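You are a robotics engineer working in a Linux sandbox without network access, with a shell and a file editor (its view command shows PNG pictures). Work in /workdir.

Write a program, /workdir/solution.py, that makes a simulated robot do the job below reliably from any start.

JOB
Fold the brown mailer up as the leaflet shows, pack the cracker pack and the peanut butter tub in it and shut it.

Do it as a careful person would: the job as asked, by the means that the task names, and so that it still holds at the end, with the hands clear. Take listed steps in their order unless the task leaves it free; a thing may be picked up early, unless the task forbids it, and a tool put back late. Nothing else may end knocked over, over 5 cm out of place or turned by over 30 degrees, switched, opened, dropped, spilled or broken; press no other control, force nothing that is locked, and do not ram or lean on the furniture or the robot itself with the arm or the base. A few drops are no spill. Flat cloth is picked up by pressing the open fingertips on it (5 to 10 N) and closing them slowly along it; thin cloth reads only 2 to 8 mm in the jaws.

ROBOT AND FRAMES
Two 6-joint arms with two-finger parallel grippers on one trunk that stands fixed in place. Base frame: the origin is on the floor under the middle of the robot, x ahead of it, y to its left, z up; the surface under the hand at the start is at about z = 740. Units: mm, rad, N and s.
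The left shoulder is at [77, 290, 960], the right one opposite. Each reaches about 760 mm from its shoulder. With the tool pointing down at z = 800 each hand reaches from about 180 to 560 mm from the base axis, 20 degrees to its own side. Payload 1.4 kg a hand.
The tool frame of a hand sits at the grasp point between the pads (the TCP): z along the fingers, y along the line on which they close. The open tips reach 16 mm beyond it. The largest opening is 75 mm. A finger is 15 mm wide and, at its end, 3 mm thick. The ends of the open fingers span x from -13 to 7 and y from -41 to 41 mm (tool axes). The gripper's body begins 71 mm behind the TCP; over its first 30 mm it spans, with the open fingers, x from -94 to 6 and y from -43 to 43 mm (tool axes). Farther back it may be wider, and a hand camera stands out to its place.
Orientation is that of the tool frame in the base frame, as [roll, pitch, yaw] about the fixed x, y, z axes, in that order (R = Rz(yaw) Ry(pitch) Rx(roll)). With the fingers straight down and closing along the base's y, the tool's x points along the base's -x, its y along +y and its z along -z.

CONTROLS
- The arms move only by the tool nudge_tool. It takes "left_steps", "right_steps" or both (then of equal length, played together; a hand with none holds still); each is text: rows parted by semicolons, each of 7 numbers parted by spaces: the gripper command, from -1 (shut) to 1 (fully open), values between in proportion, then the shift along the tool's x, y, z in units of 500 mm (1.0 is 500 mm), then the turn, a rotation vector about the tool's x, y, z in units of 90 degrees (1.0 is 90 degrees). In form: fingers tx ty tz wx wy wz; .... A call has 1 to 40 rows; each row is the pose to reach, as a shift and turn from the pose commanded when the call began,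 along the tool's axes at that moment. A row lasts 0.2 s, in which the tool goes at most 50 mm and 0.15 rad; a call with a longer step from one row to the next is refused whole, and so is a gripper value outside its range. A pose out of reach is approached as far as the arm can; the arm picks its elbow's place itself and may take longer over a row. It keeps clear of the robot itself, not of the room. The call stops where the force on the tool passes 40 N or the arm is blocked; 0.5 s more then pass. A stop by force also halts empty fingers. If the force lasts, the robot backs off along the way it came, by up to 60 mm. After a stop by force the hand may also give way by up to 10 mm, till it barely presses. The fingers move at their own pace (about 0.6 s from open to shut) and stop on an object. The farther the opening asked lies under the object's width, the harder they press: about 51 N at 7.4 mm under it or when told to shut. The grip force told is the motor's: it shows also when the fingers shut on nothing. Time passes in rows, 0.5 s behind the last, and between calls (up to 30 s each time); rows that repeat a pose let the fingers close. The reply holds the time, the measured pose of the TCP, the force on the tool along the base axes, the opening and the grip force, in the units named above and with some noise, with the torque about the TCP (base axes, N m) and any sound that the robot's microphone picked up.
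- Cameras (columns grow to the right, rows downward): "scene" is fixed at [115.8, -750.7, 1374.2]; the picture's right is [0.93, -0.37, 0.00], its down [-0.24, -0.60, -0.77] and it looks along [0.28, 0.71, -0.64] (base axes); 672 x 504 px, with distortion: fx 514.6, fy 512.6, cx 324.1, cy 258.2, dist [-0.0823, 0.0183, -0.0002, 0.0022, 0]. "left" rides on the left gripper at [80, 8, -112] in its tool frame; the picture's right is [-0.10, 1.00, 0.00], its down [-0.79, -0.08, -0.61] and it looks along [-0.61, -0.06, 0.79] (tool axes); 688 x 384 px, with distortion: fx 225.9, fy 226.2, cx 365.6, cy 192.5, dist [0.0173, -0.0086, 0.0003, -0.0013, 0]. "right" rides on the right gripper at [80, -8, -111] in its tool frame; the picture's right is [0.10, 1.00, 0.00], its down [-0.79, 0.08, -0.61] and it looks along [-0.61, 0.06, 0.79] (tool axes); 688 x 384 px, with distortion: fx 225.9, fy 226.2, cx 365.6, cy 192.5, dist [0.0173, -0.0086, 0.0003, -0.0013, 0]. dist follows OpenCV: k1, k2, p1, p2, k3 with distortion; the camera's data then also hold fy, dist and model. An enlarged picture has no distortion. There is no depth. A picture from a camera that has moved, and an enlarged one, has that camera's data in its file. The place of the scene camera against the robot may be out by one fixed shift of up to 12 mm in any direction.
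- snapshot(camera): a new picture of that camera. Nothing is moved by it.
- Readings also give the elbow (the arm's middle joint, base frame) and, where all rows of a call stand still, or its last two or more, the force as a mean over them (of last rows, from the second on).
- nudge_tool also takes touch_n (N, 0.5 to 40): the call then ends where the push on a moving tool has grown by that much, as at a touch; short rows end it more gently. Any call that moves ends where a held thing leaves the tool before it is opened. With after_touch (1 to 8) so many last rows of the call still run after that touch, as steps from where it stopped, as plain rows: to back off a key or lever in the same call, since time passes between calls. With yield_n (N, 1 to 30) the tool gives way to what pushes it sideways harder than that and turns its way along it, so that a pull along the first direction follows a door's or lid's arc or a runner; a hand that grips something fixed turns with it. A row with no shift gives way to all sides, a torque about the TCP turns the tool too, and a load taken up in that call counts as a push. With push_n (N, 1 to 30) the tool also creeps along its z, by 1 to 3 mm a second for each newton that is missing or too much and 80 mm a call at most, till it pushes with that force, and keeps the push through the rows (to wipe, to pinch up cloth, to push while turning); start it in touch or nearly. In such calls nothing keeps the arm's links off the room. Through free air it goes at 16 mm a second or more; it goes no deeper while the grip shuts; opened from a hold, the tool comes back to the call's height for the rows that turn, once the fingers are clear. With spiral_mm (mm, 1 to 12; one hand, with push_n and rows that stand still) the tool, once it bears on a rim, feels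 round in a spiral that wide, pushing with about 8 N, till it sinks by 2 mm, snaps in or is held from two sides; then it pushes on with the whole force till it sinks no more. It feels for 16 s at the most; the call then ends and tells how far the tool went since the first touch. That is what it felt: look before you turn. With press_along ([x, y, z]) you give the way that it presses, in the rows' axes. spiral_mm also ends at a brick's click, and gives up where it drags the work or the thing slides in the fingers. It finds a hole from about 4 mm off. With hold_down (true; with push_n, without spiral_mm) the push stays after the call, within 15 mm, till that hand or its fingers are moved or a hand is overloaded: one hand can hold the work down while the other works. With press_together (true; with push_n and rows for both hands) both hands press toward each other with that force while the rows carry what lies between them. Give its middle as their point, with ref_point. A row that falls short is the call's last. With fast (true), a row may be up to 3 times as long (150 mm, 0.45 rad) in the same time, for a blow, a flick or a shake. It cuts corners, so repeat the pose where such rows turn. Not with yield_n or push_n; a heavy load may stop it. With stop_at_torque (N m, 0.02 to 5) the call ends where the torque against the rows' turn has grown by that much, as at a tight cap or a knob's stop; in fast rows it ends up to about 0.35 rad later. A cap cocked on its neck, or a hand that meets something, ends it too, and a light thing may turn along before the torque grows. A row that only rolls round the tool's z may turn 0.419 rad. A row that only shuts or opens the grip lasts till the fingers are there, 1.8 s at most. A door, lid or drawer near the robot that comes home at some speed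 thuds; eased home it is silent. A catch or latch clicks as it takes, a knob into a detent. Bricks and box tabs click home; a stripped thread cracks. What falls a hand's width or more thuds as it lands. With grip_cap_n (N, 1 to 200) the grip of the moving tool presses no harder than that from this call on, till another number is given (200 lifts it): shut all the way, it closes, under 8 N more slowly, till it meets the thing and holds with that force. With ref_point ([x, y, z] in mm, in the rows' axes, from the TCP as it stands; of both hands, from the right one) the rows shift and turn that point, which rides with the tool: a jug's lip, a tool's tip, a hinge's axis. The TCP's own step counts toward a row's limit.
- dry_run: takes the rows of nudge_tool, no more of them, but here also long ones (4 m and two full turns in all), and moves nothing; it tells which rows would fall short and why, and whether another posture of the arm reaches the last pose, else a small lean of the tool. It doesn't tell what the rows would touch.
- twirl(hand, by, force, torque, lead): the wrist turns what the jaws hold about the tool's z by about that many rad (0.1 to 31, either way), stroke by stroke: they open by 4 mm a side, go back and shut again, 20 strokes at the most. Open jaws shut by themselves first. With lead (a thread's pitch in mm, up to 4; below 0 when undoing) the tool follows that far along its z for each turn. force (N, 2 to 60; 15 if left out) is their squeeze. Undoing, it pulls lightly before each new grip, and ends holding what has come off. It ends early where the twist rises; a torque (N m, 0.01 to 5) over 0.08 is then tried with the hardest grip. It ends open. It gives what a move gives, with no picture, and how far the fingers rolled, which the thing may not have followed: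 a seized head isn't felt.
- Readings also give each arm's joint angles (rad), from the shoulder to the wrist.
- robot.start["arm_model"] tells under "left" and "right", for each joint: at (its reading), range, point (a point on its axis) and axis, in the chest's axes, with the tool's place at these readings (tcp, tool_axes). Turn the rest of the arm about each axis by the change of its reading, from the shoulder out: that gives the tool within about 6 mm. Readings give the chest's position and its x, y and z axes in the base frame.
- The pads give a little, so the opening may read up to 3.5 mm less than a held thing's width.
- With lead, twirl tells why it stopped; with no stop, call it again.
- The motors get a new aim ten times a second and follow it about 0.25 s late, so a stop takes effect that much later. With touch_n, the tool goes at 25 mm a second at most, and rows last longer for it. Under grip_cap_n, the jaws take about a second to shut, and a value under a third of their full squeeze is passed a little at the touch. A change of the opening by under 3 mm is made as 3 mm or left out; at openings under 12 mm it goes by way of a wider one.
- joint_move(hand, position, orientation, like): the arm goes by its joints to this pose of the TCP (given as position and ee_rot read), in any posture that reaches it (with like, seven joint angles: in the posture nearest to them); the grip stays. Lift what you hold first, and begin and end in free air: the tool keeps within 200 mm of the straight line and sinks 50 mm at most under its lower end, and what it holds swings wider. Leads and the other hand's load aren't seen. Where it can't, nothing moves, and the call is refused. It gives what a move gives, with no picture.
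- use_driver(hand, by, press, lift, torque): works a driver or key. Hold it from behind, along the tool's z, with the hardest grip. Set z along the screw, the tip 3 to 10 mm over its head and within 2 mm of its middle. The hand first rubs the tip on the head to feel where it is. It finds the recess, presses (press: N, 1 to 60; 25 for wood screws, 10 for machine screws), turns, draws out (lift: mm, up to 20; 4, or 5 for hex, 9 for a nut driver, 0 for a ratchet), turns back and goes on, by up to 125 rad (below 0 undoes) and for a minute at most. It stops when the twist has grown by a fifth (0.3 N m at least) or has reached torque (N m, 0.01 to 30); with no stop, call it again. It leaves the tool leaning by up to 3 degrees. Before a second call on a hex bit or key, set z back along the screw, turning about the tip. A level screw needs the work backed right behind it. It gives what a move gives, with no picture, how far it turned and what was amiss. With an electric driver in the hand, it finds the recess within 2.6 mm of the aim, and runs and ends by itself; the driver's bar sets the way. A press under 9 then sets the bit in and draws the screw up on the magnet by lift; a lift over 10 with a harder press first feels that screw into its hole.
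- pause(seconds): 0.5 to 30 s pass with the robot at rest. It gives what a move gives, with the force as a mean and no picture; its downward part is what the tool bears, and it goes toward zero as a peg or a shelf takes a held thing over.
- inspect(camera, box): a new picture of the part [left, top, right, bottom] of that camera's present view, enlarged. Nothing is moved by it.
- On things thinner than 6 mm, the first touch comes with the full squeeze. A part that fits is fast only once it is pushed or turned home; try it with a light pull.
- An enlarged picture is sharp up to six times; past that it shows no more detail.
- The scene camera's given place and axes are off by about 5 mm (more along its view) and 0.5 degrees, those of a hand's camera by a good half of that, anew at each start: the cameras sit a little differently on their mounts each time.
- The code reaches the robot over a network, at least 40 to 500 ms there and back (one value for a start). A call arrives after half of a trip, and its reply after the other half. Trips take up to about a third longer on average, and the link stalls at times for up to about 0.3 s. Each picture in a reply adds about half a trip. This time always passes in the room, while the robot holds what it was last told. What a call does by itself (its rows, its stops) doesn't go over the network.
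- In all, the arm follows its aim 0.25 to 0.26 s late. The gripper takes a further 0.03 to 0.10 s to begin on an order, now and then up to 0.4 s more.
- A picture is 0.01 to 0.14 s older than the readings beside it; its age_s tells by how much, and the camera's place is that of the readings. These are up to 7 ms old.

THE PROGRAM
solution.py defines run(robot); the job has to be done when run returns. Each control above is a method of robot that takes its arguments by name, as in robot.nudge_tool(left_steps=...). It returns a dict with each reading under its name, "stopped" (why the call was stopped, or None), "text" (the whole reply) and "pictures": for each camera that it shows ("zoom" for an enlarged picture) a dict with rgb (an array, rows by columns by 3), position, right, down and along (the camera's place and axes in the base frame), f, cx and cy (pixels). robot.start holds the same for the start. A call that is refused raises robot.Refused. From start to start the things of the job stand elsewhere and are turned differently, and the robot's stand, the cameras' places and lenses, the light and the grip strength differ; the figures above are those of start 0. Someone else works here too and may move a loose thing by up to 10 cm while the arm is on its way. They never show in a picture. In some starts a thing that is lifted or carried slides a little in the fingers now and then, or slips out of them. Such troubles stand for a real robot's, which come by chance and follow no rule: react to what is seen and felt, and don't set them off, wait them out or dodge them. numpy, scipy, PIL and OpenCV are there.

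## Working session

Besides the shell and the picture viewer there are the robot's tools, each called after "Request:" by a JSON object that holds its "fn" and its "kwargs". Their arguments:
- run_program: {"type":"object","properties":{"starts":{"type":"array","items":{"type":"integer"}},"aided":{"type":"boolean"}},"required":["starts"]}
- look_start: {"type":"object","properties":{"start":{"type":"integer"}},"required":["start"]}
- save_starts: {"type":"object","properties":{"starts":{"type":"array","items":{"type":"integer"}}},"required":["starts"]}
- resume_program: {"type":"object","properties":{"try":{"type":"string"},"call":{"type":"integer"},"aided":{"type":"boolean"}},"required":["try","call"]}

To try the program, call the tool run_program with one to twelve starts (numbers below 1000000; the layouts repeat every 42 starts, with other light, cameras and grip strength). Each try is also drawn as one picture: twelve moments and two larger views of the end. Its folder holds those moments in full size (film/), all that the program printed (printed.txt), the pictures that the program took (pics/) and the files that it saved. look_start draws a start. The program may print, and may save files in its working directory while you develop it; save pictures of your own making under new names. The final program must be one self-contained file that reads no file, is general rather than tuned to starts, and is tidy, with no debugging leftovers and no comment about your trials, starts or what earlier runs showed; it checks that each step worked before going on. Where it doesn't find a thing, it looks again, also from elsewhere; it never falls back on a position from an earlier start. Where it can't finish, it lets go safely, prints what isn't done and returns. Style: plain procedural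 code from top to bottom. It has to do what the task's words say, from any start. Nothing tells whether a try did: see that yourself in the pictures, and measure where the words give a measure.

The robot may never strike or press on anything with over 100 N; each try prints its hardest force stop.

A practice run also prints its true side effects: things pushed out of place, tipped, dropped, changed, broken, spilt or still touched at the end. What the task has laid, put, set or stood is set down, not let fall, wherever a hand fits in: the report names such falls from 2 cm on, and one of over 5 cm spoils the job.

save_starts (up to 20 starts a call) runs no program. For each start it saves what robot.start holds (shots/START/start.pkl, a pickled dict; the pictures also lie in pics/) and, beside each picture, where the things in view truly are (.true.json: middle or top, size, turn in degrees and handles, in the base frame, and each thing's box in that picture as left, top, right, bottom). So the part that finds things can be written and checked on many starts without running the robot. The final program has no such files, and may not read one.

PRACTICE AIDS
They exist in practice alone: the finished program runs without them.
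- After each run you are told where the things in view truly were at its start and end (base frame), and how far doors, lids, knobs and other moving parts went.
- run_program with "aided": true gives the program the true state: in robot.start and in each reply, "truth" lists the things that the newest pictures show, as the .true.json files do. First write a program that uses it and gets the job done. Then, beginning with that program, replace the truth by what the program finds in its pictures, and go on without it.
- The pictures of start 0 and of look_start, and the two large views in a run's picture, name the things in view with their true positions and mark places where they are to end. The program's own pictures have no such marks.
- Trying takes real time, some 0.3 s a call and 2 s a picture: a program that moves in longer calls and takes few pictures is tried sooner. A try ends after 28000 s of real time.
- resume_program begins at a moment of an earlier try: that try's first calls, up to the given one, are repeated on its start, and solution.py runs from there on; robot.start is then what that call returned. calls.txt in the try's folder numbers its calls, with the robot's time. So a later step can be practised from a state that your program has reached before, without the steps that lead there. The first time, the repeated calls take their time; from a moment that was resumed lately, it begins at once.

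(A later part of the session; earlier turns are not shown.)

View /tmp/a.png

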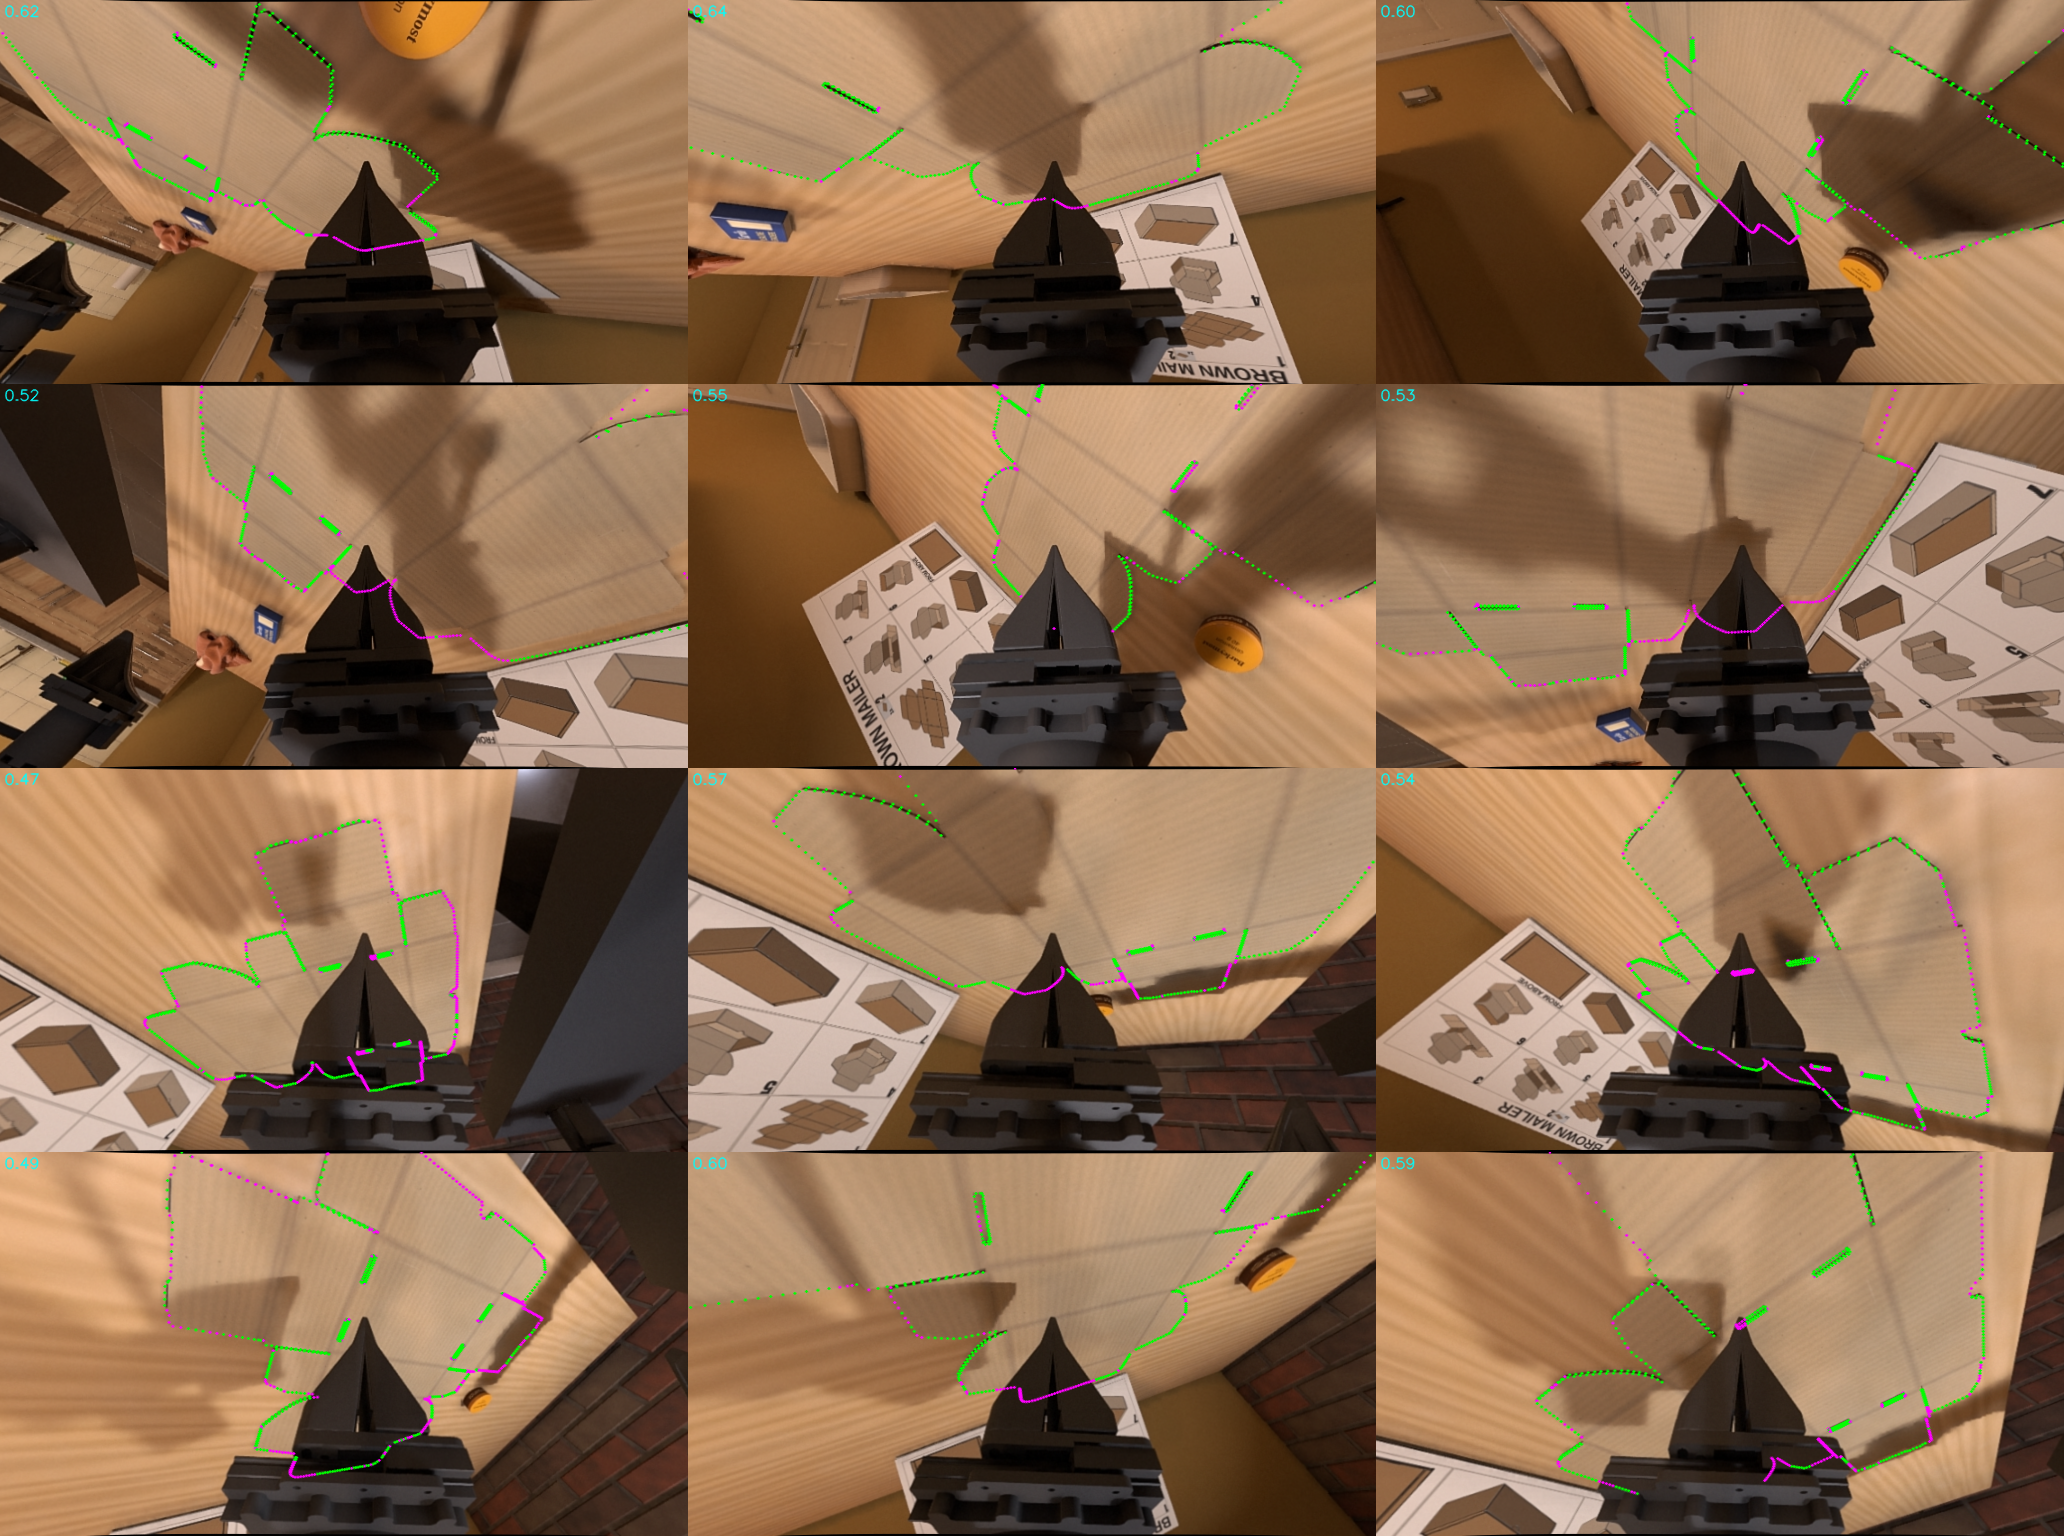

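```bash
cd /workdir; ls; ls dev src runs; wc -l dev/*.py src/*.py
```

```text
dev
pics
runs
shots
solution.py
src
start0
dev:
cal1.py
cal_013_start1.pkl
cal_013_start13.pkl
cal_013_start3.pkl
e1.py
lib0.py
mont.py
mos.py
rect.py
tools.py

runs:
002_start0
003_start0
004_start13
005_start1
006_start1
007_start1
008_start1
009_start1
010_start1
011_start1
012_start1
013_start1
013_start13
013_start3

src:
a_geom.py
b_model.py
c_vision.py
   31 dev/cal1.py
   22 dev/e1.py
  147 dev/lib0.py
   13 dev/mont.py
   16 dev/mos.py
   16 dev/rect.py
   30 dev/tools.py
   56 src/a_geom.py
  123 src/b_model.py
  156 src/c_vision.py
  610 total
```

```bash
cd /workdir; cat dev/lib0.py; cat src/a_geom.py src/b_model.py
```

```text
import time
import numpy as np
import cv2
from scipy.spatial.transform import Rotation as Rot
np.set_printoptions(precision=1, suppress=True, linewidth=200)
HANDS = ('left', 'right')
S = {}

def pose(p, R):
    T = np.eye(4); T[:3, :3] = R; T[:3, 3] = p
    return T

def rot(axis, deg):
    return Rot.from_euler(axis, deg, degrees=True).as_matrix()

DOWN = np.diag([-1.0, 1.0, -1.0])

def read(hand, r=None):
    r = r or S['last']
    return pose(r[hand + '_position'], Rot.from_euler('xyz', r[hand + '_ee_rot']).as_matrix())

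def begin(robot):
    S['robot'] = robot; S['last'] = robot.start
    S['cmd'] = {h: read(h) for h in HANDS}
    S['grip'] = {h: 1.0 for h in HANDS}

def between(A, B, t):
    w = Rot.from_matrix(A[:3, :3].T @ B[:3, :3]).as_rotvec()
    return pose(A[:3, 3] + t * (B[:3, 3] - A[:3, 3]), A[:3, :3] @ Rot.from_rotvec(t * w).as_matrix())

def gap(A, B):
    return np.linalg.norm(A[:3, 3] - B[:3, 3]), Rot.from_matrix(A[:3, :3].T @ B[:3, :3]).magnitude()

def move(left=None, right=None, grip=None, step=40, turn=0.14, hold=0, **kw):
    paths = {h: (p if isinstance(p, list) else [p]) for h, p in (('left', left), ('right', right)) if p is not None}
    if grip is not None:
        for h in paths: S['grip'][h] = grip[h] if isinstance(grip, dict) else grip
    rows = {h: [] for h in paths}
    at = {h: S['cmd'][h] for h in paths}
    for k in range(max(len(p) for p in paths.values())):
        to = {h: p[min(k, len(p) - 1)] for h, p in paths.items()}
        n = max(1, max(int(np.ceil(max(gap(at[h], to[h])[0] / step, gap(at[h], to[h])[1] / turn) - 1e-6)) for h in paths))
        for h in paths:
            rows[h] += [between(at[h], to[h], (i + 1) / n) for i in range(n)]
        at = to
    for h in paths: rows[h] += [at[h]] * hold
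    total = len(next(iter(rows.values())))
    for a in range(0, total, 40):
        args = {}
        for h in paths:
            out = []
            for T in rows[h][a:a + 40]:
                D = np.linalg.inv(S['cmd'][h]) @ T
                v = np.r_[S['grip'][h], D[:3, 3] / 500, Rot.from_matrix(D[:3, :3]).as_rotvec() / (np.pi / 2)]
                out.append(' '.join('%.5f' % x for x in v))
            args[h + '_steps'] = '; '.join(out)
        r = S['last'] = S['robot'].nudge_tool(**args, **kw)
        for h in paths:
            line = [S['cmd'][h]] + rows[h][a:a + 40]
            S['cmd'][h] = nearest(line, read(h)) if r['stopped'] else line[-1]
        if 'short' in r['text'] or 'reach' in r['text']: print('TEXT', [l for l in r['text'].split('\n') if 'short' in l or 'reach' in l])
        if r['stopped']:
            if 'as much as was asked' not in r['stopped']: print('STOP', r['stopped'])
            break
    return r

def err(h):
    A, B = S['cmd'][h], read(h)
    return np.r_[B[:3, 3] - A[:3, 3], np.degrees(Rot.from_matrix(B[:3, :3] @ A[:3, :3].T).as_rotvec())]

LIMITS = np.array([[-2.58, 2.58], [-1.535, 2.059], [0.035, 3.054], [-1.535, 1.535], [0.035, 3.106], [-2.059, 2.059]])
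SIDE = {'left': 1.0, 'right': -1.0}

def ik(hand, T):
    s = SIDE[hand]
    W = T[:3, 3] - T[:3, :3] @ [44.0, 0, 166.3] - [60, 300 * s, 960]
    a = np.arctan2(W[1], W[0])
    Rp = Rot.from_euler('z', -a).as_matrix() @ T[:3, :3]
    z = Rp[:, 2]
    pitch, swing = np.arctan2(-z[2], z[0]), np.arcsin(np.clip(z[1], -1, 1))
    M = (Rot.from_euler('y', pitch) * Rot.from_euler('z', swing)).as_matrix().T @ Rp
    roll = np.arctan2(M[2, 1], M[1, 1])
    r, h = np.hypot(W[0], W[1]) - 20 - 74 * np.cos(pitch), W[2] + 74 * np.sin(pitch)
    l1, l2 = 264.0, np.hypot(245, 60)
    c = (r * r + h * h - l1 * l1 - l2 * l2) / (2 * l1 * l2)
    if abs(c) > 1:
        return None
    e = np.arccos(c)
    q2 = np.arctan2(r, h) - np.arctan2(l2 * np.sin(e), l1 + l2 * np.cos(e))
    q3 = e + np.arctan2(60, 245)
    return np.array([-s * a, q2, q3, pitch - q2 - q3 + np.pi / 2, np.pi / 2 + s * swing, -s * roll])

def margin(hand, T):
    q = ik(hand, T)
    return -1.0 if q is None else float(np.min([q - LIMITS[:, 0], LIMITS[:, 1] - q]))

SHORT={'front wall':'F','back wall':'B','lid':'L','tuck flap':'T','left front ear':'lfe','right front ear':'rfe','left back ear':'lbe','right back ear':'rbe',
 'left outer wall':'lo','left wall top':'lt','left inner wall':'li','right outer wall':'ro','right wall top':'rt','right inner wall':'ri','left lid wing':'lw','right lid wing':'rw'}
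def truth(r=None):
    r = r or S['last']
    t = r.get('truth')
    if isinstance(t, dict): t = t['things']
    return {x['name'].replace('brown mailer ', ''): x for x in (t or [])}

def show(tag='', r=None):
    t = truth(r)
    m = t.get('brown mailer')
    print(tag, (m['centre'], m['yaw'], m['tilt']) if m else None, ' '.join('%s=%.0f' % (v, t[k]['now']) for k, v in SHORT.items() if k in t))

def nearest(line, T):
    best = []
    for A, B in zip(line, line[1:]):
        d = B[:3, 3] - A[:3, 3]
        t = np.clip((T[:3, 3] - A[:3, 3]) @ d / max(d @ d, 1e-9), 0, 1)
        C = between(A, B, t)
        best.append((gap(C, T)[0], C))
    return min(best, key=lambda x: x[0])[1]

TIP = np.array([-3.0, 0, 16])
def at(u, v, z, R=np.eye(3), tip=TIP):
    R = R @ DOWN
    return S['box'] @ pose(np.array([u, v, z]) - R @ tip, R)

def tip(h, T=None):
    return (np.linalg.inv(S['box']) @ (read(h) if T is None else T) @ np.r_[TIP, 1])[:3]

def truebox(r=None):
    t = truth(r)['brown mailer']
    return pose([t['centre'][0], t['centre'][1], 740], rot('z', t['yaw'] + 90))

def peek(tag, zoom=True):
    c = S.get('scene') or S['robot'].start['pictures'].get('scene') or S['robot'].snapshot(camera='scene')['pictures']['scene']
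    S['scene'] = c
    p = (S['box'] @ [40, 0, 40, 1])[:3] - c['position']
    z = p @ c['along']
    x, y, w = c['cx'] + c['f'] * (p @ c['right']) / z, c['cy'] + c['f'] * (p @ c['down']) / z, c['f'] * 270 / z
    r = S['robot'].inspect(camera='scene', box=[int(max(0, x - w)), int(max(0, y - .75 * w)), int(min(672, x + w)), int(min(504, y + .75 * w))])
    show(tag, r)

def ang(*names):
    t = truth()
    inv = {v: k for k, v in SHORT.items()}
    return ' '.join('%s=%s' % (n, '%.0f' % t[inv[n]]['now'] if inv[n] in t else '?') for n in names)

def eye(h, box=(200, 40, 520, 220)):
    S['last2'] = S['robot'].inspect(camera=h, box=list(box))
    return S['last2']
import cv2
import numpy as np
from scipy.spatial.transform import Rotation

HANDS = ('left', 'right')
SIDE = {'left': 1.0, 'right': -1.0}
TABLE = 740.0
DOWN = np.diag([-1.0, 1.0, -1.0])
TIP = np.array([-3.0, 0.0, 16.0])
state = {}


# ---------------------------------------------------------------- poses

def pose(position=(0, 0, 0), rotation=np.eye(3)):
    T = np.eye(4)
    T[:3, :3], T[:3, 3] = rotation, position
    return T


def turn(axes, *degrees):
    """Rotation about the fixed axes named, in that order."""
    return Rotation.from_euler(axes, degrees if len(axes) > 1 else degrees[0], degrees=True).as_matrix()


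def spin(vector):
    return cv2.Rodrigues(np.asarray(vector, float))[0]


def rotvec(R):
    return Rotation.from_matrix(R).as_rotvec()


def inverse(T):
    return pose(-T[:3, :3].T @ T[:3, 3], T[:3, :3].T)


def carry(T, points):
    return np.asarray(points, float) @ T[:3, :3].T + T[:3, 3]


def between(A, B, t):
    return pose(A[:3, 3] + t * (B[:3, 3] - A[:3, 3]), A[:3, :3] @ spin(t * rotvec(A[:3, :3].T @ B[:3, :3])))


def apart(A, B):
    return np.linalg.norm(A[:3, 3] - B[:3, 3]), np.linalg.norm(rotvec(A[:3, :3].T @ B[:3, :3]))


def twist(T):
    return np.r_[T[:3, 3], rotvec(T[:3, :3])]


def untwist(x):
    return pose(x[:3], spin(x[3:6]))


# ---------------------------------------------------------------- the mailer
# Mailer frame: origin under the middle of the floor panel, u towards the lid, v to the left, z up.

CARD = 3.0


def both_halves(half):
    return half + [(u, -v) for u, v in half[::-1]]


def make_panels():
    """name: (parent, point on the crease, its axis, outline in the flat blank)."""
    notch = [(-134.5 + 10.5 * np.cos(a), 10.5 * np.sin(a)) for a in np.radians([15, 45, 70, 90])]
    corner = [(304.7 + 20 * np.sin(a), 72 + 20 * np.cos(a)) for a in np.radians([0, 30, 60, 90])]
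    panels = {
        'floor': (None, (0, 0), (0, 0), both_halves([(-66.5, 108.3), (66.5, 108.3)])),
        'front': ('floor', (-66.5, 0), (0, 1), both_halves(notch + [(-134.5, 105), (-66.5, 105)])),
        'back': ('floor', (66.5, 0), (0, -1), both_halves([(66.5, 105), (135.5, 105)])),
        'lid': ('back', (135.5, 0), (0, -1), both_halves([(135.5, 97), (264, 97)])),
        'flap': ('lid', (264, 0), (0, -1), both_halves([(264, 92)] + corner))}
    ear = [(68.5, 105), (68.5, 162.5), (72.5, 166.5), (117, 166.5), (129.5, 141), (132, 105)]
    inner = [(62.5, 184.1), (60.5, 250), (48, 250), (45.5, 253), (24.5, 253), (22, 250)]
    wing = [(136.5, 97), (138, 106), (143, 117), (152, 128), (165, 139), (178, 148), (191, 156), (235, 156), (256, 97)]
    for hand, s in SIDE.items():
        for name, parent, v, outline in (
                ('front ear', 'front', 105, [(-u, v) for u, v in ear]),
                ('back ear', 'back', 105, ear),
                ('outer', 'floor', 108.3, [(-67.3, 108.3), (-67.3, 177.3), (67.3, 177.3), (67.3, 108.3)]),
                ('top', hand + ' outer', 177.3, [(-62.5, 177.3), (-62.5, 184.1), (62.5, 184.1), (62.5, 177.3)]),
                ('inner', hand + ' top', 184.1, inner + [(-u, v) for u, v in inner[::-1]]),
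                ('wing', 'lid', 97, wing)):
            panels[hand + ' ' + name] = (parent, (0, s * v), (s, 0), [(a, s * b) for a, b in outline])
    return panels


PANELS = make_panels()
NAMES = list(PANELS)
SLOTS = [[(a * 21, b * 99), (a * 49, b * 99), (a * 49, b * 103.5), (a * 21, b * 103.5)] for a in (1, -1) for b in (1, -1)]


def panel_poses(folds):
    """Where each panel is in the mailer frame, for crease angles in degrees."""
    poses = {'floor': np.eye(4)}
    for name in NAMES[1:]:
        parent, point, axis, _ = PANELS[name]
        R, p = spin(np.radians(folds.get(name, 0.0)) * np.r_[axis, 0.0]), np.r_[point, CARD / 2]
        poses[name] = poses[parent] @ pose(p - R @ p, R)
    return poses


def make_rim(spacing=5.0):
    """Points along all panel rims: panel, place, outward normal, and the crease it lies on (0: a cut edge)."""
    rows = []
    for k, name in enumerate(NAMES):
        creases = [(j, PANELS[n]) for j, n in enumerate(NAMES) if j and name in (n, PANELS[n][0])]
        for loop, sign in [(PANELS[name][3], 1)] + [(slot, -1) for slot in SLOTS if k == 0]:
            loop = np.array(loop, float)
            sign *= np.sign(cv2.contourArea(loop.astype(np.float32), oriented=True))
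            for a, b in zip(loop, np.roll(loop, -1, 0)):
                length = np.linalg.norm(b - a)
                count = int(round(length / (spacing if len(loop) > 4 or length > 30 else spacing / 2)))
                normal = sign * np.array([b[1] - a[1], a[0] - b[0]]) / length
                for p in a + np.outer((np.arange(count) + 0.5) / max(count, 1), b - a):
                    on = [j for j, (_, point, axis, _) in creases
                          if abs((p - point) @ normal) < 0.2 and abs(normal @ axis) < 0.01]
                    rows.append(np.r_[k, p, normal, on[0] if on else 0])
    rows = np.array(rows)
    zeros = np.zeros((len(rows), 1))
    return rows[:, 0].astype(int), np.c_[rows[:, 1:3], zeros], np.c_[rows[:, 3:5], zeros], rows[:, 5].astype(int)


def make_sheet():
    """Map of the flat blank, 2 cells a millimetre, holding each panel's number plus one."""
    sheet = np.zeros((1100, 1100), np.uint8)
    for k, name in enumerate(NAMES):
        cv2.fillPoly(sheet, [np.int32((np.array(PANELS[name][3]) + (160, 275)) * 32)], k + 1, shift=4)
    return sheet


RIM_PANEL, RIM_POINT, RIM_NORMAL, RIM_CREASE = make_rim()
SHEET = make_sheet()


def hangs_on(name, crease):
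    return name is not None and (name == crease or hangs_on(PANELS[name][0], crease))


def first_hit(eye, points, poses, skip=None):
    """For rays from eye through points: the share of the way at which card is met, and which panel (-1: none)."""
    nearest, panel = np.full(len(points), np.inf), np.full(len(points), -1)
    for k, name in enumerate(NAMES):
        back = inverse(poses[name])
        e, ray = carry(back, eye), (points - eye) @ back[:3, :3].T
        for level in (0.3, CARD - 0.3):
            t = (level - e[2]) / np.where(np.abs(ray[:, 2]) < 1e-6, 1e-6, ray[:, 2])
            cell = np.clip((e[:2] + t[:, None] * ray[:, :2] + (160, 275)) * 2 + 0.5, 0, 1099).astype(int)
            hit = (SHEET[cell[:, 1], cell[:, 0]] == k + 1) & (t > 0) & (t < nearest)
            if skip is not None:
                hit &= skip != k
            nearest[hit], panel[hit] = t[hit], k
    return nearest, panel


def visible_edges(eye, folds):
    """The rim points that show as edges from eye: panel, place in the blank, and direction in the blank."""
    poses = panel_poses(folds)
    stack = np.array([poses[n] for n in NAMES])
    local_eye = np.array([carry(inverse(T), eye) for T in stack])[RIM_PANEL]
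    side_seen = ((local_eye - RIM_POINT) * RIM_NORMAL).sum(1) > 0
    bent = np.array([True] + [abs(folds.get(n, 0.0)) > 40 for n in NAMES[1:]])[RIM_CREASE]
    chosen, points = [], []
    for level, face_seen in ((CARD, local_eye[:, 2] > CARD), (0.0, local_eye[:, 2] < 0)):
        index = np.nonzero((face_seen | side_seen) & bent & ((RIM_CREASE == 0) | (level == 0)))[0]
        chosen.append(index)
        points.append(RIM_POINT[index] + (0, 0, level))
    chosen, points = np.concatenate(chosen), np.vstack(points)
    panel = RIM_PANEL[chosen]
    placed = np.einsum('nij,nj->ni', stack[panel, :3, :3], points) + stack[panel, :3, 3]
    share = first_hit(eye, placed, poses, skip=panel)[0]
    free = (1 - share) * np.linalg.norm(placed - eye, axis=1) < 1.0
    return panel[free], points[free], np.cross((0, 0, 1), RIM_NORMAL[chosen[free]])
```

```bash
cd /workdir; cat src/c_vision.py dev/tools.py dev/cal1.py dev/e1.py
```

```text
# ---------------------------------------------------------------- pictures

def prepare(picture):
    """A picture without distortion, with its camera pose, log colours and the slopes of brightness and hue."""
    K = np.array([[picture['f'], 0, picture['cx']], [0, picture.get('fy', picture['f']), picture['cy']], [0, 0, 1.0]])
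    rgb = np.ascontiguousarray(picture['rgb'])
    if picture.get('dist') is not None:
        rgb = cv2.undistort(rgb, K, np.array(picture['dist'], float))
    axes = Rotation.from_matrix(np.array([picture['right'], picture['down'], picture['along']]).T).as_matrix()
    log = np.log(cv2.GaussianBlur(rgb.astype(np.float32), (0, 0), 0.8) + 6)
    hue = log[..., 0] - log[..., 2]
    robot_like = (hue < 0.2) & (log[..., 0] < 4.5) | (rgb.max(2) == 0)
    hidden = cv2.dilate(cv2.morphologyEx(np.uint8(robot_like), cv2.MORPH_OPEN, np.ones((9, 9))), np.ones((7, 7)))
    layers = [log.mean(2), cv2.GaussianBlur(hue, (0, 0), 0.8)]
    slopes = [cv2.Sobel(a, cv2.CV_32F, dx, 1 - dx, scale=1 / 8) for a in layers for dx in (1, 0)]
    return {'rgb': rgb, 'K': K, 'pose': pose(picture['position'], axes), 'log': log, 'hue': hue,
            'hidden': hidden.astype(np.float32), 'slopes': np.dstack(slopes)}


def pixels(view, points):
    """Pixels of points given in the camera's frame."""
    p = points @ view['K'].T
    return p[..., :2] / np.maximum(p[..., 2:], 1.0)


def sample(image, where, outside=0.0):
    where = np.asarray(where, np.float32)
    grid = where if where.ndim == 3 else where[:, None]
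    values = cv2.remap(image, grid, None, cv2.INTER_LINEAR, borderValue=(outside,) * 4)
    return values if where.ndim == 3 else values[:, 0]


def edge_strength(view, where, normal):
    """From 0 to 1: how clearly the picture has an edge across normal at these pixels."""
    g = sample(view['slopes'], where)
    nx, ny = normal[:, :1], normal[:, 1:]
    across = np.hypot((g[..., 0] * nx + g[..., 1] * ny) / 0.05, (g[..., 2] * nx + g[..., 3] * ny) / 0.025)
    along = np.hypot((g[..., 0] * ny - g[..., 1] * nx) / 0.05, (g[..., 2] * ny - g[..., 3] * nx) / 0.025)
    clear = np.maximum(across - 1.5 * along, 0) ** 2
    return clear / (1 + clear) * (1 - sample(view['hidden'], where, 1.0))


def place_edges(view, edges, mailer, folds):
    """Edge points in the mailer's and the camera's frame, their pixels, and their normals in the picture."""
    panel, points, tangents = edges
    poses = panel_poses(folds)
    stack = np.array([poses[n] for n in NAMES])[panel]
    inside = np.einsum('nij,nj->ni', stack[:, :3, :3], points) + stack[:, :3, 3]
    seen = carry(mailer, inside)
    where = pixels(view, seen)
    along = pixels(view, seen + np.einsum('nij,nj->ni', stack[:, :3, :3], tangents) @ mailer[:3, :3].T) - where
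    normal = along[:, ::-1] * (1, -1) / np.maximum(np.linalg.norm(along, axis=1, keepdims=True), 1e-9)
    return inside, seen, where, normal, poses


def edges_in_view(view, mailer, folds, only=None):
    edges = visible_edges(inverse(mailer)[:3, 3], folds)
    _, seen, where, _, _ = place_edges(view, edges, mailer, folds)
    keep = (seen[:, 2] > 20) & (sample(view['hidden'], where, 1.0) < 0.5)
    if only is not None:
        keep &= np.isin(edges[0], [NAMES.index(n) for n in only])
    return [a[keep] for a in edges]


def edge_support(view, mailer, folds, only=None, slack=1.5):
    """Edge strength met by each visible rim point, and the panel of each."""
    edges = edges_in_view(view, mailer, folds, only)
    if not len(edges[0]):
        return np.zeros(0), edges[0]
    _, _, where, normal, _ = place_edges(view, edges, mailer, folds)
    offsets = np.linspace(-slack, slack, 5)[None, :, None]
    return edge_strength(view, where[:, None] + offsets * normal[:, None], normal).max(1), edges[0]


def fit_mailer(view, mailer, folds, free, prior, widths=(8, 5, 3, 2, 1.3, 1), start=None, only=None):
    """Draws the mailer's rims onto the picture's edges.

    mailer is its expected pose in the camera's frame, free the creases that may change, prior the information
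    matrix of the shift, turn and crease angles (degrees). Gives the pose, the folds and the picture's information.
    """
    x = np.zeros(6 + len(free)) if start is None else np.array(start, float)
    moved = np.array([[hangs_on(n, crease) for crease in free] for n in NAMES], float).reshape(len(NAMES), -1)
    information = np.zeros_like(prior)

    def current():
        return mailer @ untwist(x), {**folds, **{n: folds.get(n, 0.0) + d for n, d in zip(free, x[6:])}}

    for width in widths:
        edges = edges_in_view(view, *current(), only)
        if len(edges[0]) < 20:
            break
        offsets = np.arange(-3 * width - 1, 3 * width + 1.01, max(0.5, width / 6))
        for _ in range(3):
            T, now = current()
            inside, seen, where, normal, poses = place_edges(view, edges, T, now)
            strength = edge_strength(view, where[:, None] + offsets[None, :, None] * normal[:, None], normal)
            bell = np.exp(-0.5 * (offsets / width) ** 2)
            belief = strength ** 2 * bell
            total = belief.sum(1) + 1e-9
            shift = belief @ offsets / total
            weight = total / (total + 0.03 * bell.sum()) / (4 * (1 + 0.25 * width ** 2))
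            slope = normal * np.diag(view['K'])[:2] / seen[:, 2:]
            slope = np.c_[slope, -(slope * seen[:, :2]).sum(1) / seen[:, 2]] @ T[:3, :3]
            columns = [slope, np.cross(inside, slope)]
            for j, name in enumerate(free):
                axis = poses[name][:3, :3] @ np.r_[PANELS[name][2], 0.0]
                arm = inside - carry(poses[name], np.r_[PANELS[name][1], CARD / 2])
                columns.append((np.radians(np.cross(axis, arm) * slope).sum(1) * moved[edges[0], j])[:, None])
            J = np.hstack(columns)
            information = J.T @ (J * weight[:, None])
            x += 1.3 * np.linalg.solve(information + prior, J.T @ (weight * shift) - prior @ x)
    return *current(), information


def edge_maps(view, blur):
    """Blurred edge strength for eight directions, stacked one under the other."""
    if ('maps', blur) not in view:
        g, maps = view['slopes'], []
        for a in np.arange(8) * np.pi / 8:
            nx, ny = np.float32([np.cos(a), np.sin(a)])
            across = np.hypot((g[..., 0] * nx + g[..., 1] * ny) / 0.05, (g[..., 2] * nx + g[..., 3] * ny) / 0.025)
            along = np.hypot((g[..., 0] * ny - g[..., 1] * nx) / 0.05, (g[..., 2] * ny - g[..., 3] * nx) / 0.025)
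            clear = np.maximum(across - 1.5 * along, 0) ** 2
            strength = (clear / (1 + clear)) ** 2 * (1 - view['hidden'])
            near = cv2.GaussianBlur(cv2.dilate(strength, np.ones((3, 3))), (0, 0), blur)
            maps.append(near - cv2.GaussianBlur(near, (0, 0), 4 * blur))
        view['maps', blur] = maps
    return view['maps', blur]


def rate_poses(view, mailer, folds, changes, blur, only=None):
    """How well the rims meet edges for each change of the mailer's pose (in the mailer's frame)."""
    edges = edges_in_view(view, mailer, folds, only)
    if len(edges[0]) < 20:
        return np.zeros(len(changes))
    inside, _, _, normal, _ = place_edges(view, edges, mailer, folds)
    direction = np.int32(np.round(np.arctan2(normal[:, 1], normal[:, 0]) * 8 / np.pi)) % 8
    poses, score = mailer @ np.asarray(changes), np.zeros(len(changes))
    for k, image in enumerate(edge_maps(view, blur)):
        points = inside[direction == k][::2]
        if len(points):
            seen = np.einsum('cij,nj->cni', poses[:, :3, :3], points) + poses[:, None, :3, 3]
            score += sample(image, pixels(view, seen)).sum(1)
    return score


def best_few(scores, places, count, distance):
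    chosen = []
    for k in np.argsort(-scores):
        if all(np.linalg.norm(places[k] - places[j]) > distance for j in chosen):
            chosen.append(k)
            if len(chosen) == count:
                break
    return chosen

import sys,json,pickle,glob,os
import numpy as np,cv2
np.set_printoptions(precision=1,suppress=True,linewidth=220)
def load(f):
    c=json.load(open(f[:-4]+'.json')); c['rgb']=cv2.imread(f)[:,:,::-1].copy(); return c
def lib(upto='z'):
    g={}
    exec(compile(''.join(open(f).read() for f in sorted(glob.glob('/workdir/src/*.py')) if os.path.basename(f)[0]<=upto),'lib','exec'),g)
    return g
def overlay(g,view,T,folds,scale=1,color=None):
    im=cv2.resize(view['rgb'],None,fx=scale,fy=scale,interpolation=cv2.INTER_CUBIC)
    e=g['edges_in_view'](view,T,folds)
    if len(e[0]):
        _,_,w,n,_=g['place_edges'](view,e,T,folds)
        s=g['edge_support'](view,T,folds)[0]
        for p,q in zip((w+.5)*scale-.5,s): cv2.circle(im,(int(p[0]*16),int(p[1]*16)),14,color or ((0,255,0) if q>.4 else (255,0,255)),-1,cv2.LINE_AA,4)
    return im
def sheet(ims,cols,out='/tmp/a.png',w=None,labels=None):
    if w: ims=[cv2.resize(i,(w,int(i.shape[0]*w/i.shape[1])),interpolation=cv2.INTER_AREA) for i in ims]
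    H=max(i.shape[0] for i in ims);W=max(i.shape[1] for i in ims)
    M=np.zeros((H*((len(ims)+cols-1)//cols),W*cols,3),np.uint8)
    for k,i in enumerate(ims):
        i=np.ascontiguousarray(i)
        if labels: cv2.putText(i,str(labels[k]),(4,16),0,.5,(0,255,255),1,cv2.LINE_AA)
        M[H*(k//cols):H*(k//cols)+i.shape[0],W*(k%cols):W*(k%cols)+i.shape[1]]=i
    cv2.imwrite(out,M[:,:,::-1])
def truebox(g,things):
    t={x['name']:x for x in things}
    m=t['brown mailer']; c=np.array(m['centre'][:2]); yaw=m['yaw']+90
    return g['pose']([c[0],c[1],740],g['turn']('z',yaw))
from tools import *
import time
g=lib(); globals().update({k:v for k,v in g.items() if not k.startswith('__')})
def wide_fit(view,M):
    grid=np.array([(a,b,c) for a in np.arange(-9,9.1,1) for b in np.arange(-9,9.1,1) for c in (-6,-3,0,3,6)])
    Rs=np.array([np.eye(4)]*len(grid)); Rs[:,:3,:3]=Rotation.from_rotvec(np.radians(grid)).as_matrix()
    ch=inverse(M)@Rs@M
    sc=rate_poses(view,M,{},ch,3)
    res=[]
    for k in best_few(sc,grid*[1,1,.4],3,2.5):
        T,f,I=fit_mailer(view,M@ch[k],{},[],np.diag([1/15**2]*3+[1/.1**2]*3))
        s=edge_support(view,T,{})[0]
        res.append((s.sum(),s.mean(),T,I))
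    return max(res,key=lambda x:x[0])
out={}
for run in sys.argv[1:]:
    data,things=pickle.load(open(f'runs/{run}/cal.pkl','rb'))
    B=truebox(g,things); ims=[];lab=[]
    for d in data:
        t=time.time()
        v=prepare(d['pic']); M=inverse(v['pose'])@B
        tot,mean,T,I=wide_fit(v,M)
        d['T']=T;d['I']=I;d['cam']=v['pose'];d['mean']=mean
        C=B@inverse(T)
        tool=C@inverse(v['pose'])@d['read']
        d['true']=tool
        if run==sys.argv[1]: print(d['hand'],'%.0f %.2f'%(tot,mean),carry(tool,TIP)-carry(d['read'],TIP),np.degrees(rotvec(tool[:3,:3]@d['read'][:3,:3].T)),'%.1fs'%(time.time()-t))
        ims.append(overlay(g,v,T,{}));lab.append('%.2f'%mean)
        del d['pic']
    if run==sys.argv[1]: sheet(ims[::5],3,labels=lab[::5])
    pickle.dump((data,B),open(f'dev/cal_{run}.pkl','wb'))
import pickle
def run(robot):
    begin(robot)
    S['box']=truebox(robot.start)
    rng=np.random.default_rng(0)
    data=[]
    home={'left':pose([250,330,900],DOWN),'right':pose([250,-330,900],DOWN)}
    move(left=home['left'],right=home['right'],grip=-1)
    for h in HANDS:
        s=SIDE[h]; n=0
        while n<28:
            R=rot('x',-s*rng.uniform(-10,45))@rot('y',rng.uniform(-30,20))@rot('z',-s*rng.uniform(-40,110))
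            T=at(rng.uniform(-80,180),s*rng.uniform(-60,200),rng.uniform(40,160),R)
            cam=T@[80,0,-112,1]; look=T[:3,:3]@[-.45,0,.89]
            g=np.linalg.inv(S['box'])@np.r_[cam[:3]+look*(740-cam[2])/look[2],1]
            if min(margin(h,between(S['cmd'][h],T,t)) for t in np.linspace(0.1,1,10))<0.08 or look[2]>-.6 or not(-70<g[0]<200 and abs(g[1])<150) or min(cam[0],(T@[-44,0,-166,1])[0])<190: continue
            r=move(**{h:T}); n+=1
            r2=robot.snapshot(camera=h)
            data.append(dict(hand=h,cmd=S['cmd'][h],q=r2[h+'_joint angles'] if h+'_joint angles' in r2 else r[h+'_joint angles'],read=read(h,r),pic=r2['pictures'][h],force=r[h+'_wrist_force']))
        move(**{h:home[h]})
    print(r2.keys())
    pickle.dump((data,robot.start['truth']),open('cal.pkl','wb'))
```

View /workdir/start0/pics/000_scene.png

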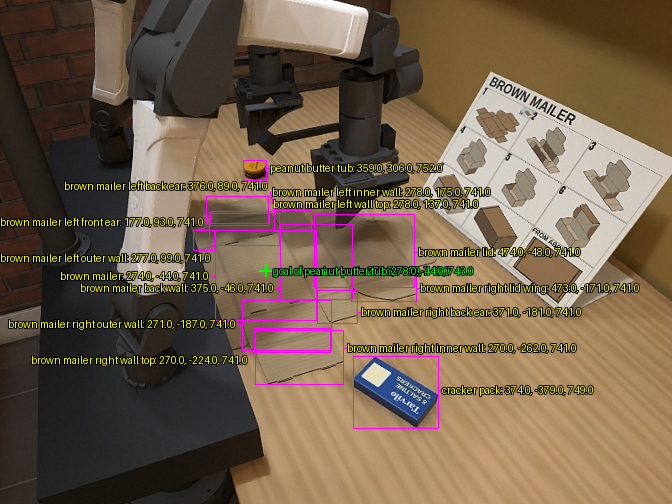

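```bash
cd /workdir; ls pics | head -30; ls runs/010_start1; ls runs/010_start1/pics | head -50; ls shots/0 shots/0/pics; cat shots/0/pics/*scene.true.json | head -150
```

```text
calls.txt
film
film.png
pics
printed.txt
solution.py
000_left.json
000_left.png
000_right.json
000_right.png
000_scene.json
000_scene.png
031_zoom.json
031_zoom.png
shots/0:
pics
start.pkl

shots/0/pics:
000_left.json
000_left.png
000_left.true.json
000_right.json
000_right.png
000_right.true.json
000_scene.json
000_scene.png
000_scene.true.json
{"time_s": 0.0, "things": [{"name": "brown mailer", "centre": [274.0, -44.0, 741.0], "size": [216.0, 133.0, 3.0], "yaw": -91.0, "tilt": 0, "foot_top_z": [740.0, 743.0], "box": [215, 230, 316, 320]}, {"name": "cracker pack", "centre": [374.0, -379.0, 749.0], "size": [112.0, 56.0, 19.0], "yaw": 118.0, "tilt": 0, "foot_top_z": [740.0, 759.0], "box": [353, 356, 438, 428]}, {"name": "brown mailer inside", "top": [278.0, -44.0, 743.0], "size": [172.0, 106.0], "yaw": -91.0}, {"name": "peanut butter tub", "centre": [359.0, 306.0, 752.0], "size": [52.0, 52.0, 24.0], "yaw": -111.0, "tilt": 0, "foot_top_z": [740.0, 764.0], "box": [243, 160, 266, 180]}, {"name": "brown mailer right back ear", "centre": [371.0, -181.0, 741.0], "handles": [[367.0, -205.0, 741.0]], "moves": "turns", "axis": [-1.0, 0.02, 0.0], "pivot": [374.0, -151.0, 741.0], "now": 0.0, "shut_open": [90.0, 0.0], "box": [317, 290, 357, 323]}, {"name": "brown mailer left wall top", "centre": [278.0, 137.0, 741.0], "moves": "turns", "axis": [1.0, -0.02, 0.0], "pivot": [278.0, 134.0, 741.0], "now": 0.0, "shut_open": [90.0, 0.0], "box": [210, 211, 269, 225]}, {"name": "brown mailer left outer wall", "centre": [277.0, 99.0, 741.0], "moves": "turns", "axis": [1.0, -0.02, 0.0], "pivot": [276.0, 65.0, 741.0],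 "now": 0.0, "shut_open": [90.0, 0.0], "box": [209, 213, 279, 245]}, {"name": "brown mailer left inner wall", "centre": [278.0, 175.0, 741.0], "handles": [[279.0, 201.0, 741.0]], "moves": "turns", "axis": [1.0, -0.02, 0.0], "pivot": [278.0, 140.0, 741.0], "now": 0.0, "shut_open": [90.0, 0.0], "box": [206, 196, 268, 223]}, {"name": "brown mailer left back ear", "centre": [376.0, 89.0, 741.0], "handles": [[373.0, 114.0, 741.0]], "moves": "turns", "axis": [1.0, -0.02, 0.0], "pivot": [378.0, 59.0, 741.0], "now": 0.0, "shut_open": [90.0, 0.0], "box": [274, 210, 311, 231]}, {"name": "brown mailer right outer wall", "centre": [271.0, -187.0, 741.0], "moves": "turns", "axis": [-1.0, 0.02, 0.0], "pivot": [272.0, -152.0, 741.0], "now": 0.0, "shut_open": [90.0, 0.0], "box": [242, 300, 331, 350]}, {"name": "brown mailer right wall top", "centre": [270.0, -224.0, 741.0], "moves": "turns", "axis": [-1.0, 0.02, 0.0], "pivot": [270.0, -221.0, 741.0], "now": 0.0, "shut_open": [90.0, 0.0], "box": [254, 328, 330, 352]}, {"name": "brown mailer right lid wing", "centre": [473.0, -171.0, 741.0], "handles": [[486.0, -197.0, 741.0]], "moves": "turns", "axis": [-1.0, 0.02, 0.0], "pivot": [471.0, -145.0, 741.0], "now": 0.0, "shut_open": [90.0, 0.0], "box": [351, 270, 416, 301]}, {"name": "brown mailer right inner wall", "centre": [270.0, -262.0, 741.0], "handles": [[269.0, -288.0, 741.0]], "moves": "turns", "axis": [-1.0, 0.02, 0.0], "pivot": [270.0, -228.0, 741.0], "now": 0.0, "shut_open": [90.0, 0.0], "box": [255, 330, 343, 384]}, {"name": "brown mailer back wall", "centre": [375.0, -46.0, 741.0], "moves": "turns", "axis": [-0.02, -1.0, 0.0], "pivot": [341.0, -45.0, 741.0], "now": -0.0, "shut_open": [90.0, 0.0], "box": [280, 224, 352, 299]}, {"name": "brown mailer left front ear", "centre": [177.0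, 93.0, 741.0], "handles": [[182.0, 118.0, 741.0]], "moves": "turns", "axis": [1.0, -0.02, 0.0], "pivot": [174.0, 63.0, 741.0], "now": -0.0, "shut_open": [90.0, 0.0], "box": [193, 230, 214, 250]}, {"name": "brown mailer lid", "centre": [474.0, -48.0, 741.0], "moves": "turns", "axis": [-0.02, -1.0, 0.0], "pivot": [410.0, -46.0, 741.0], "now": 0.0, "shut_open": [90.0, 0.0], "box": [314, 214, 414, 287]}]}
```

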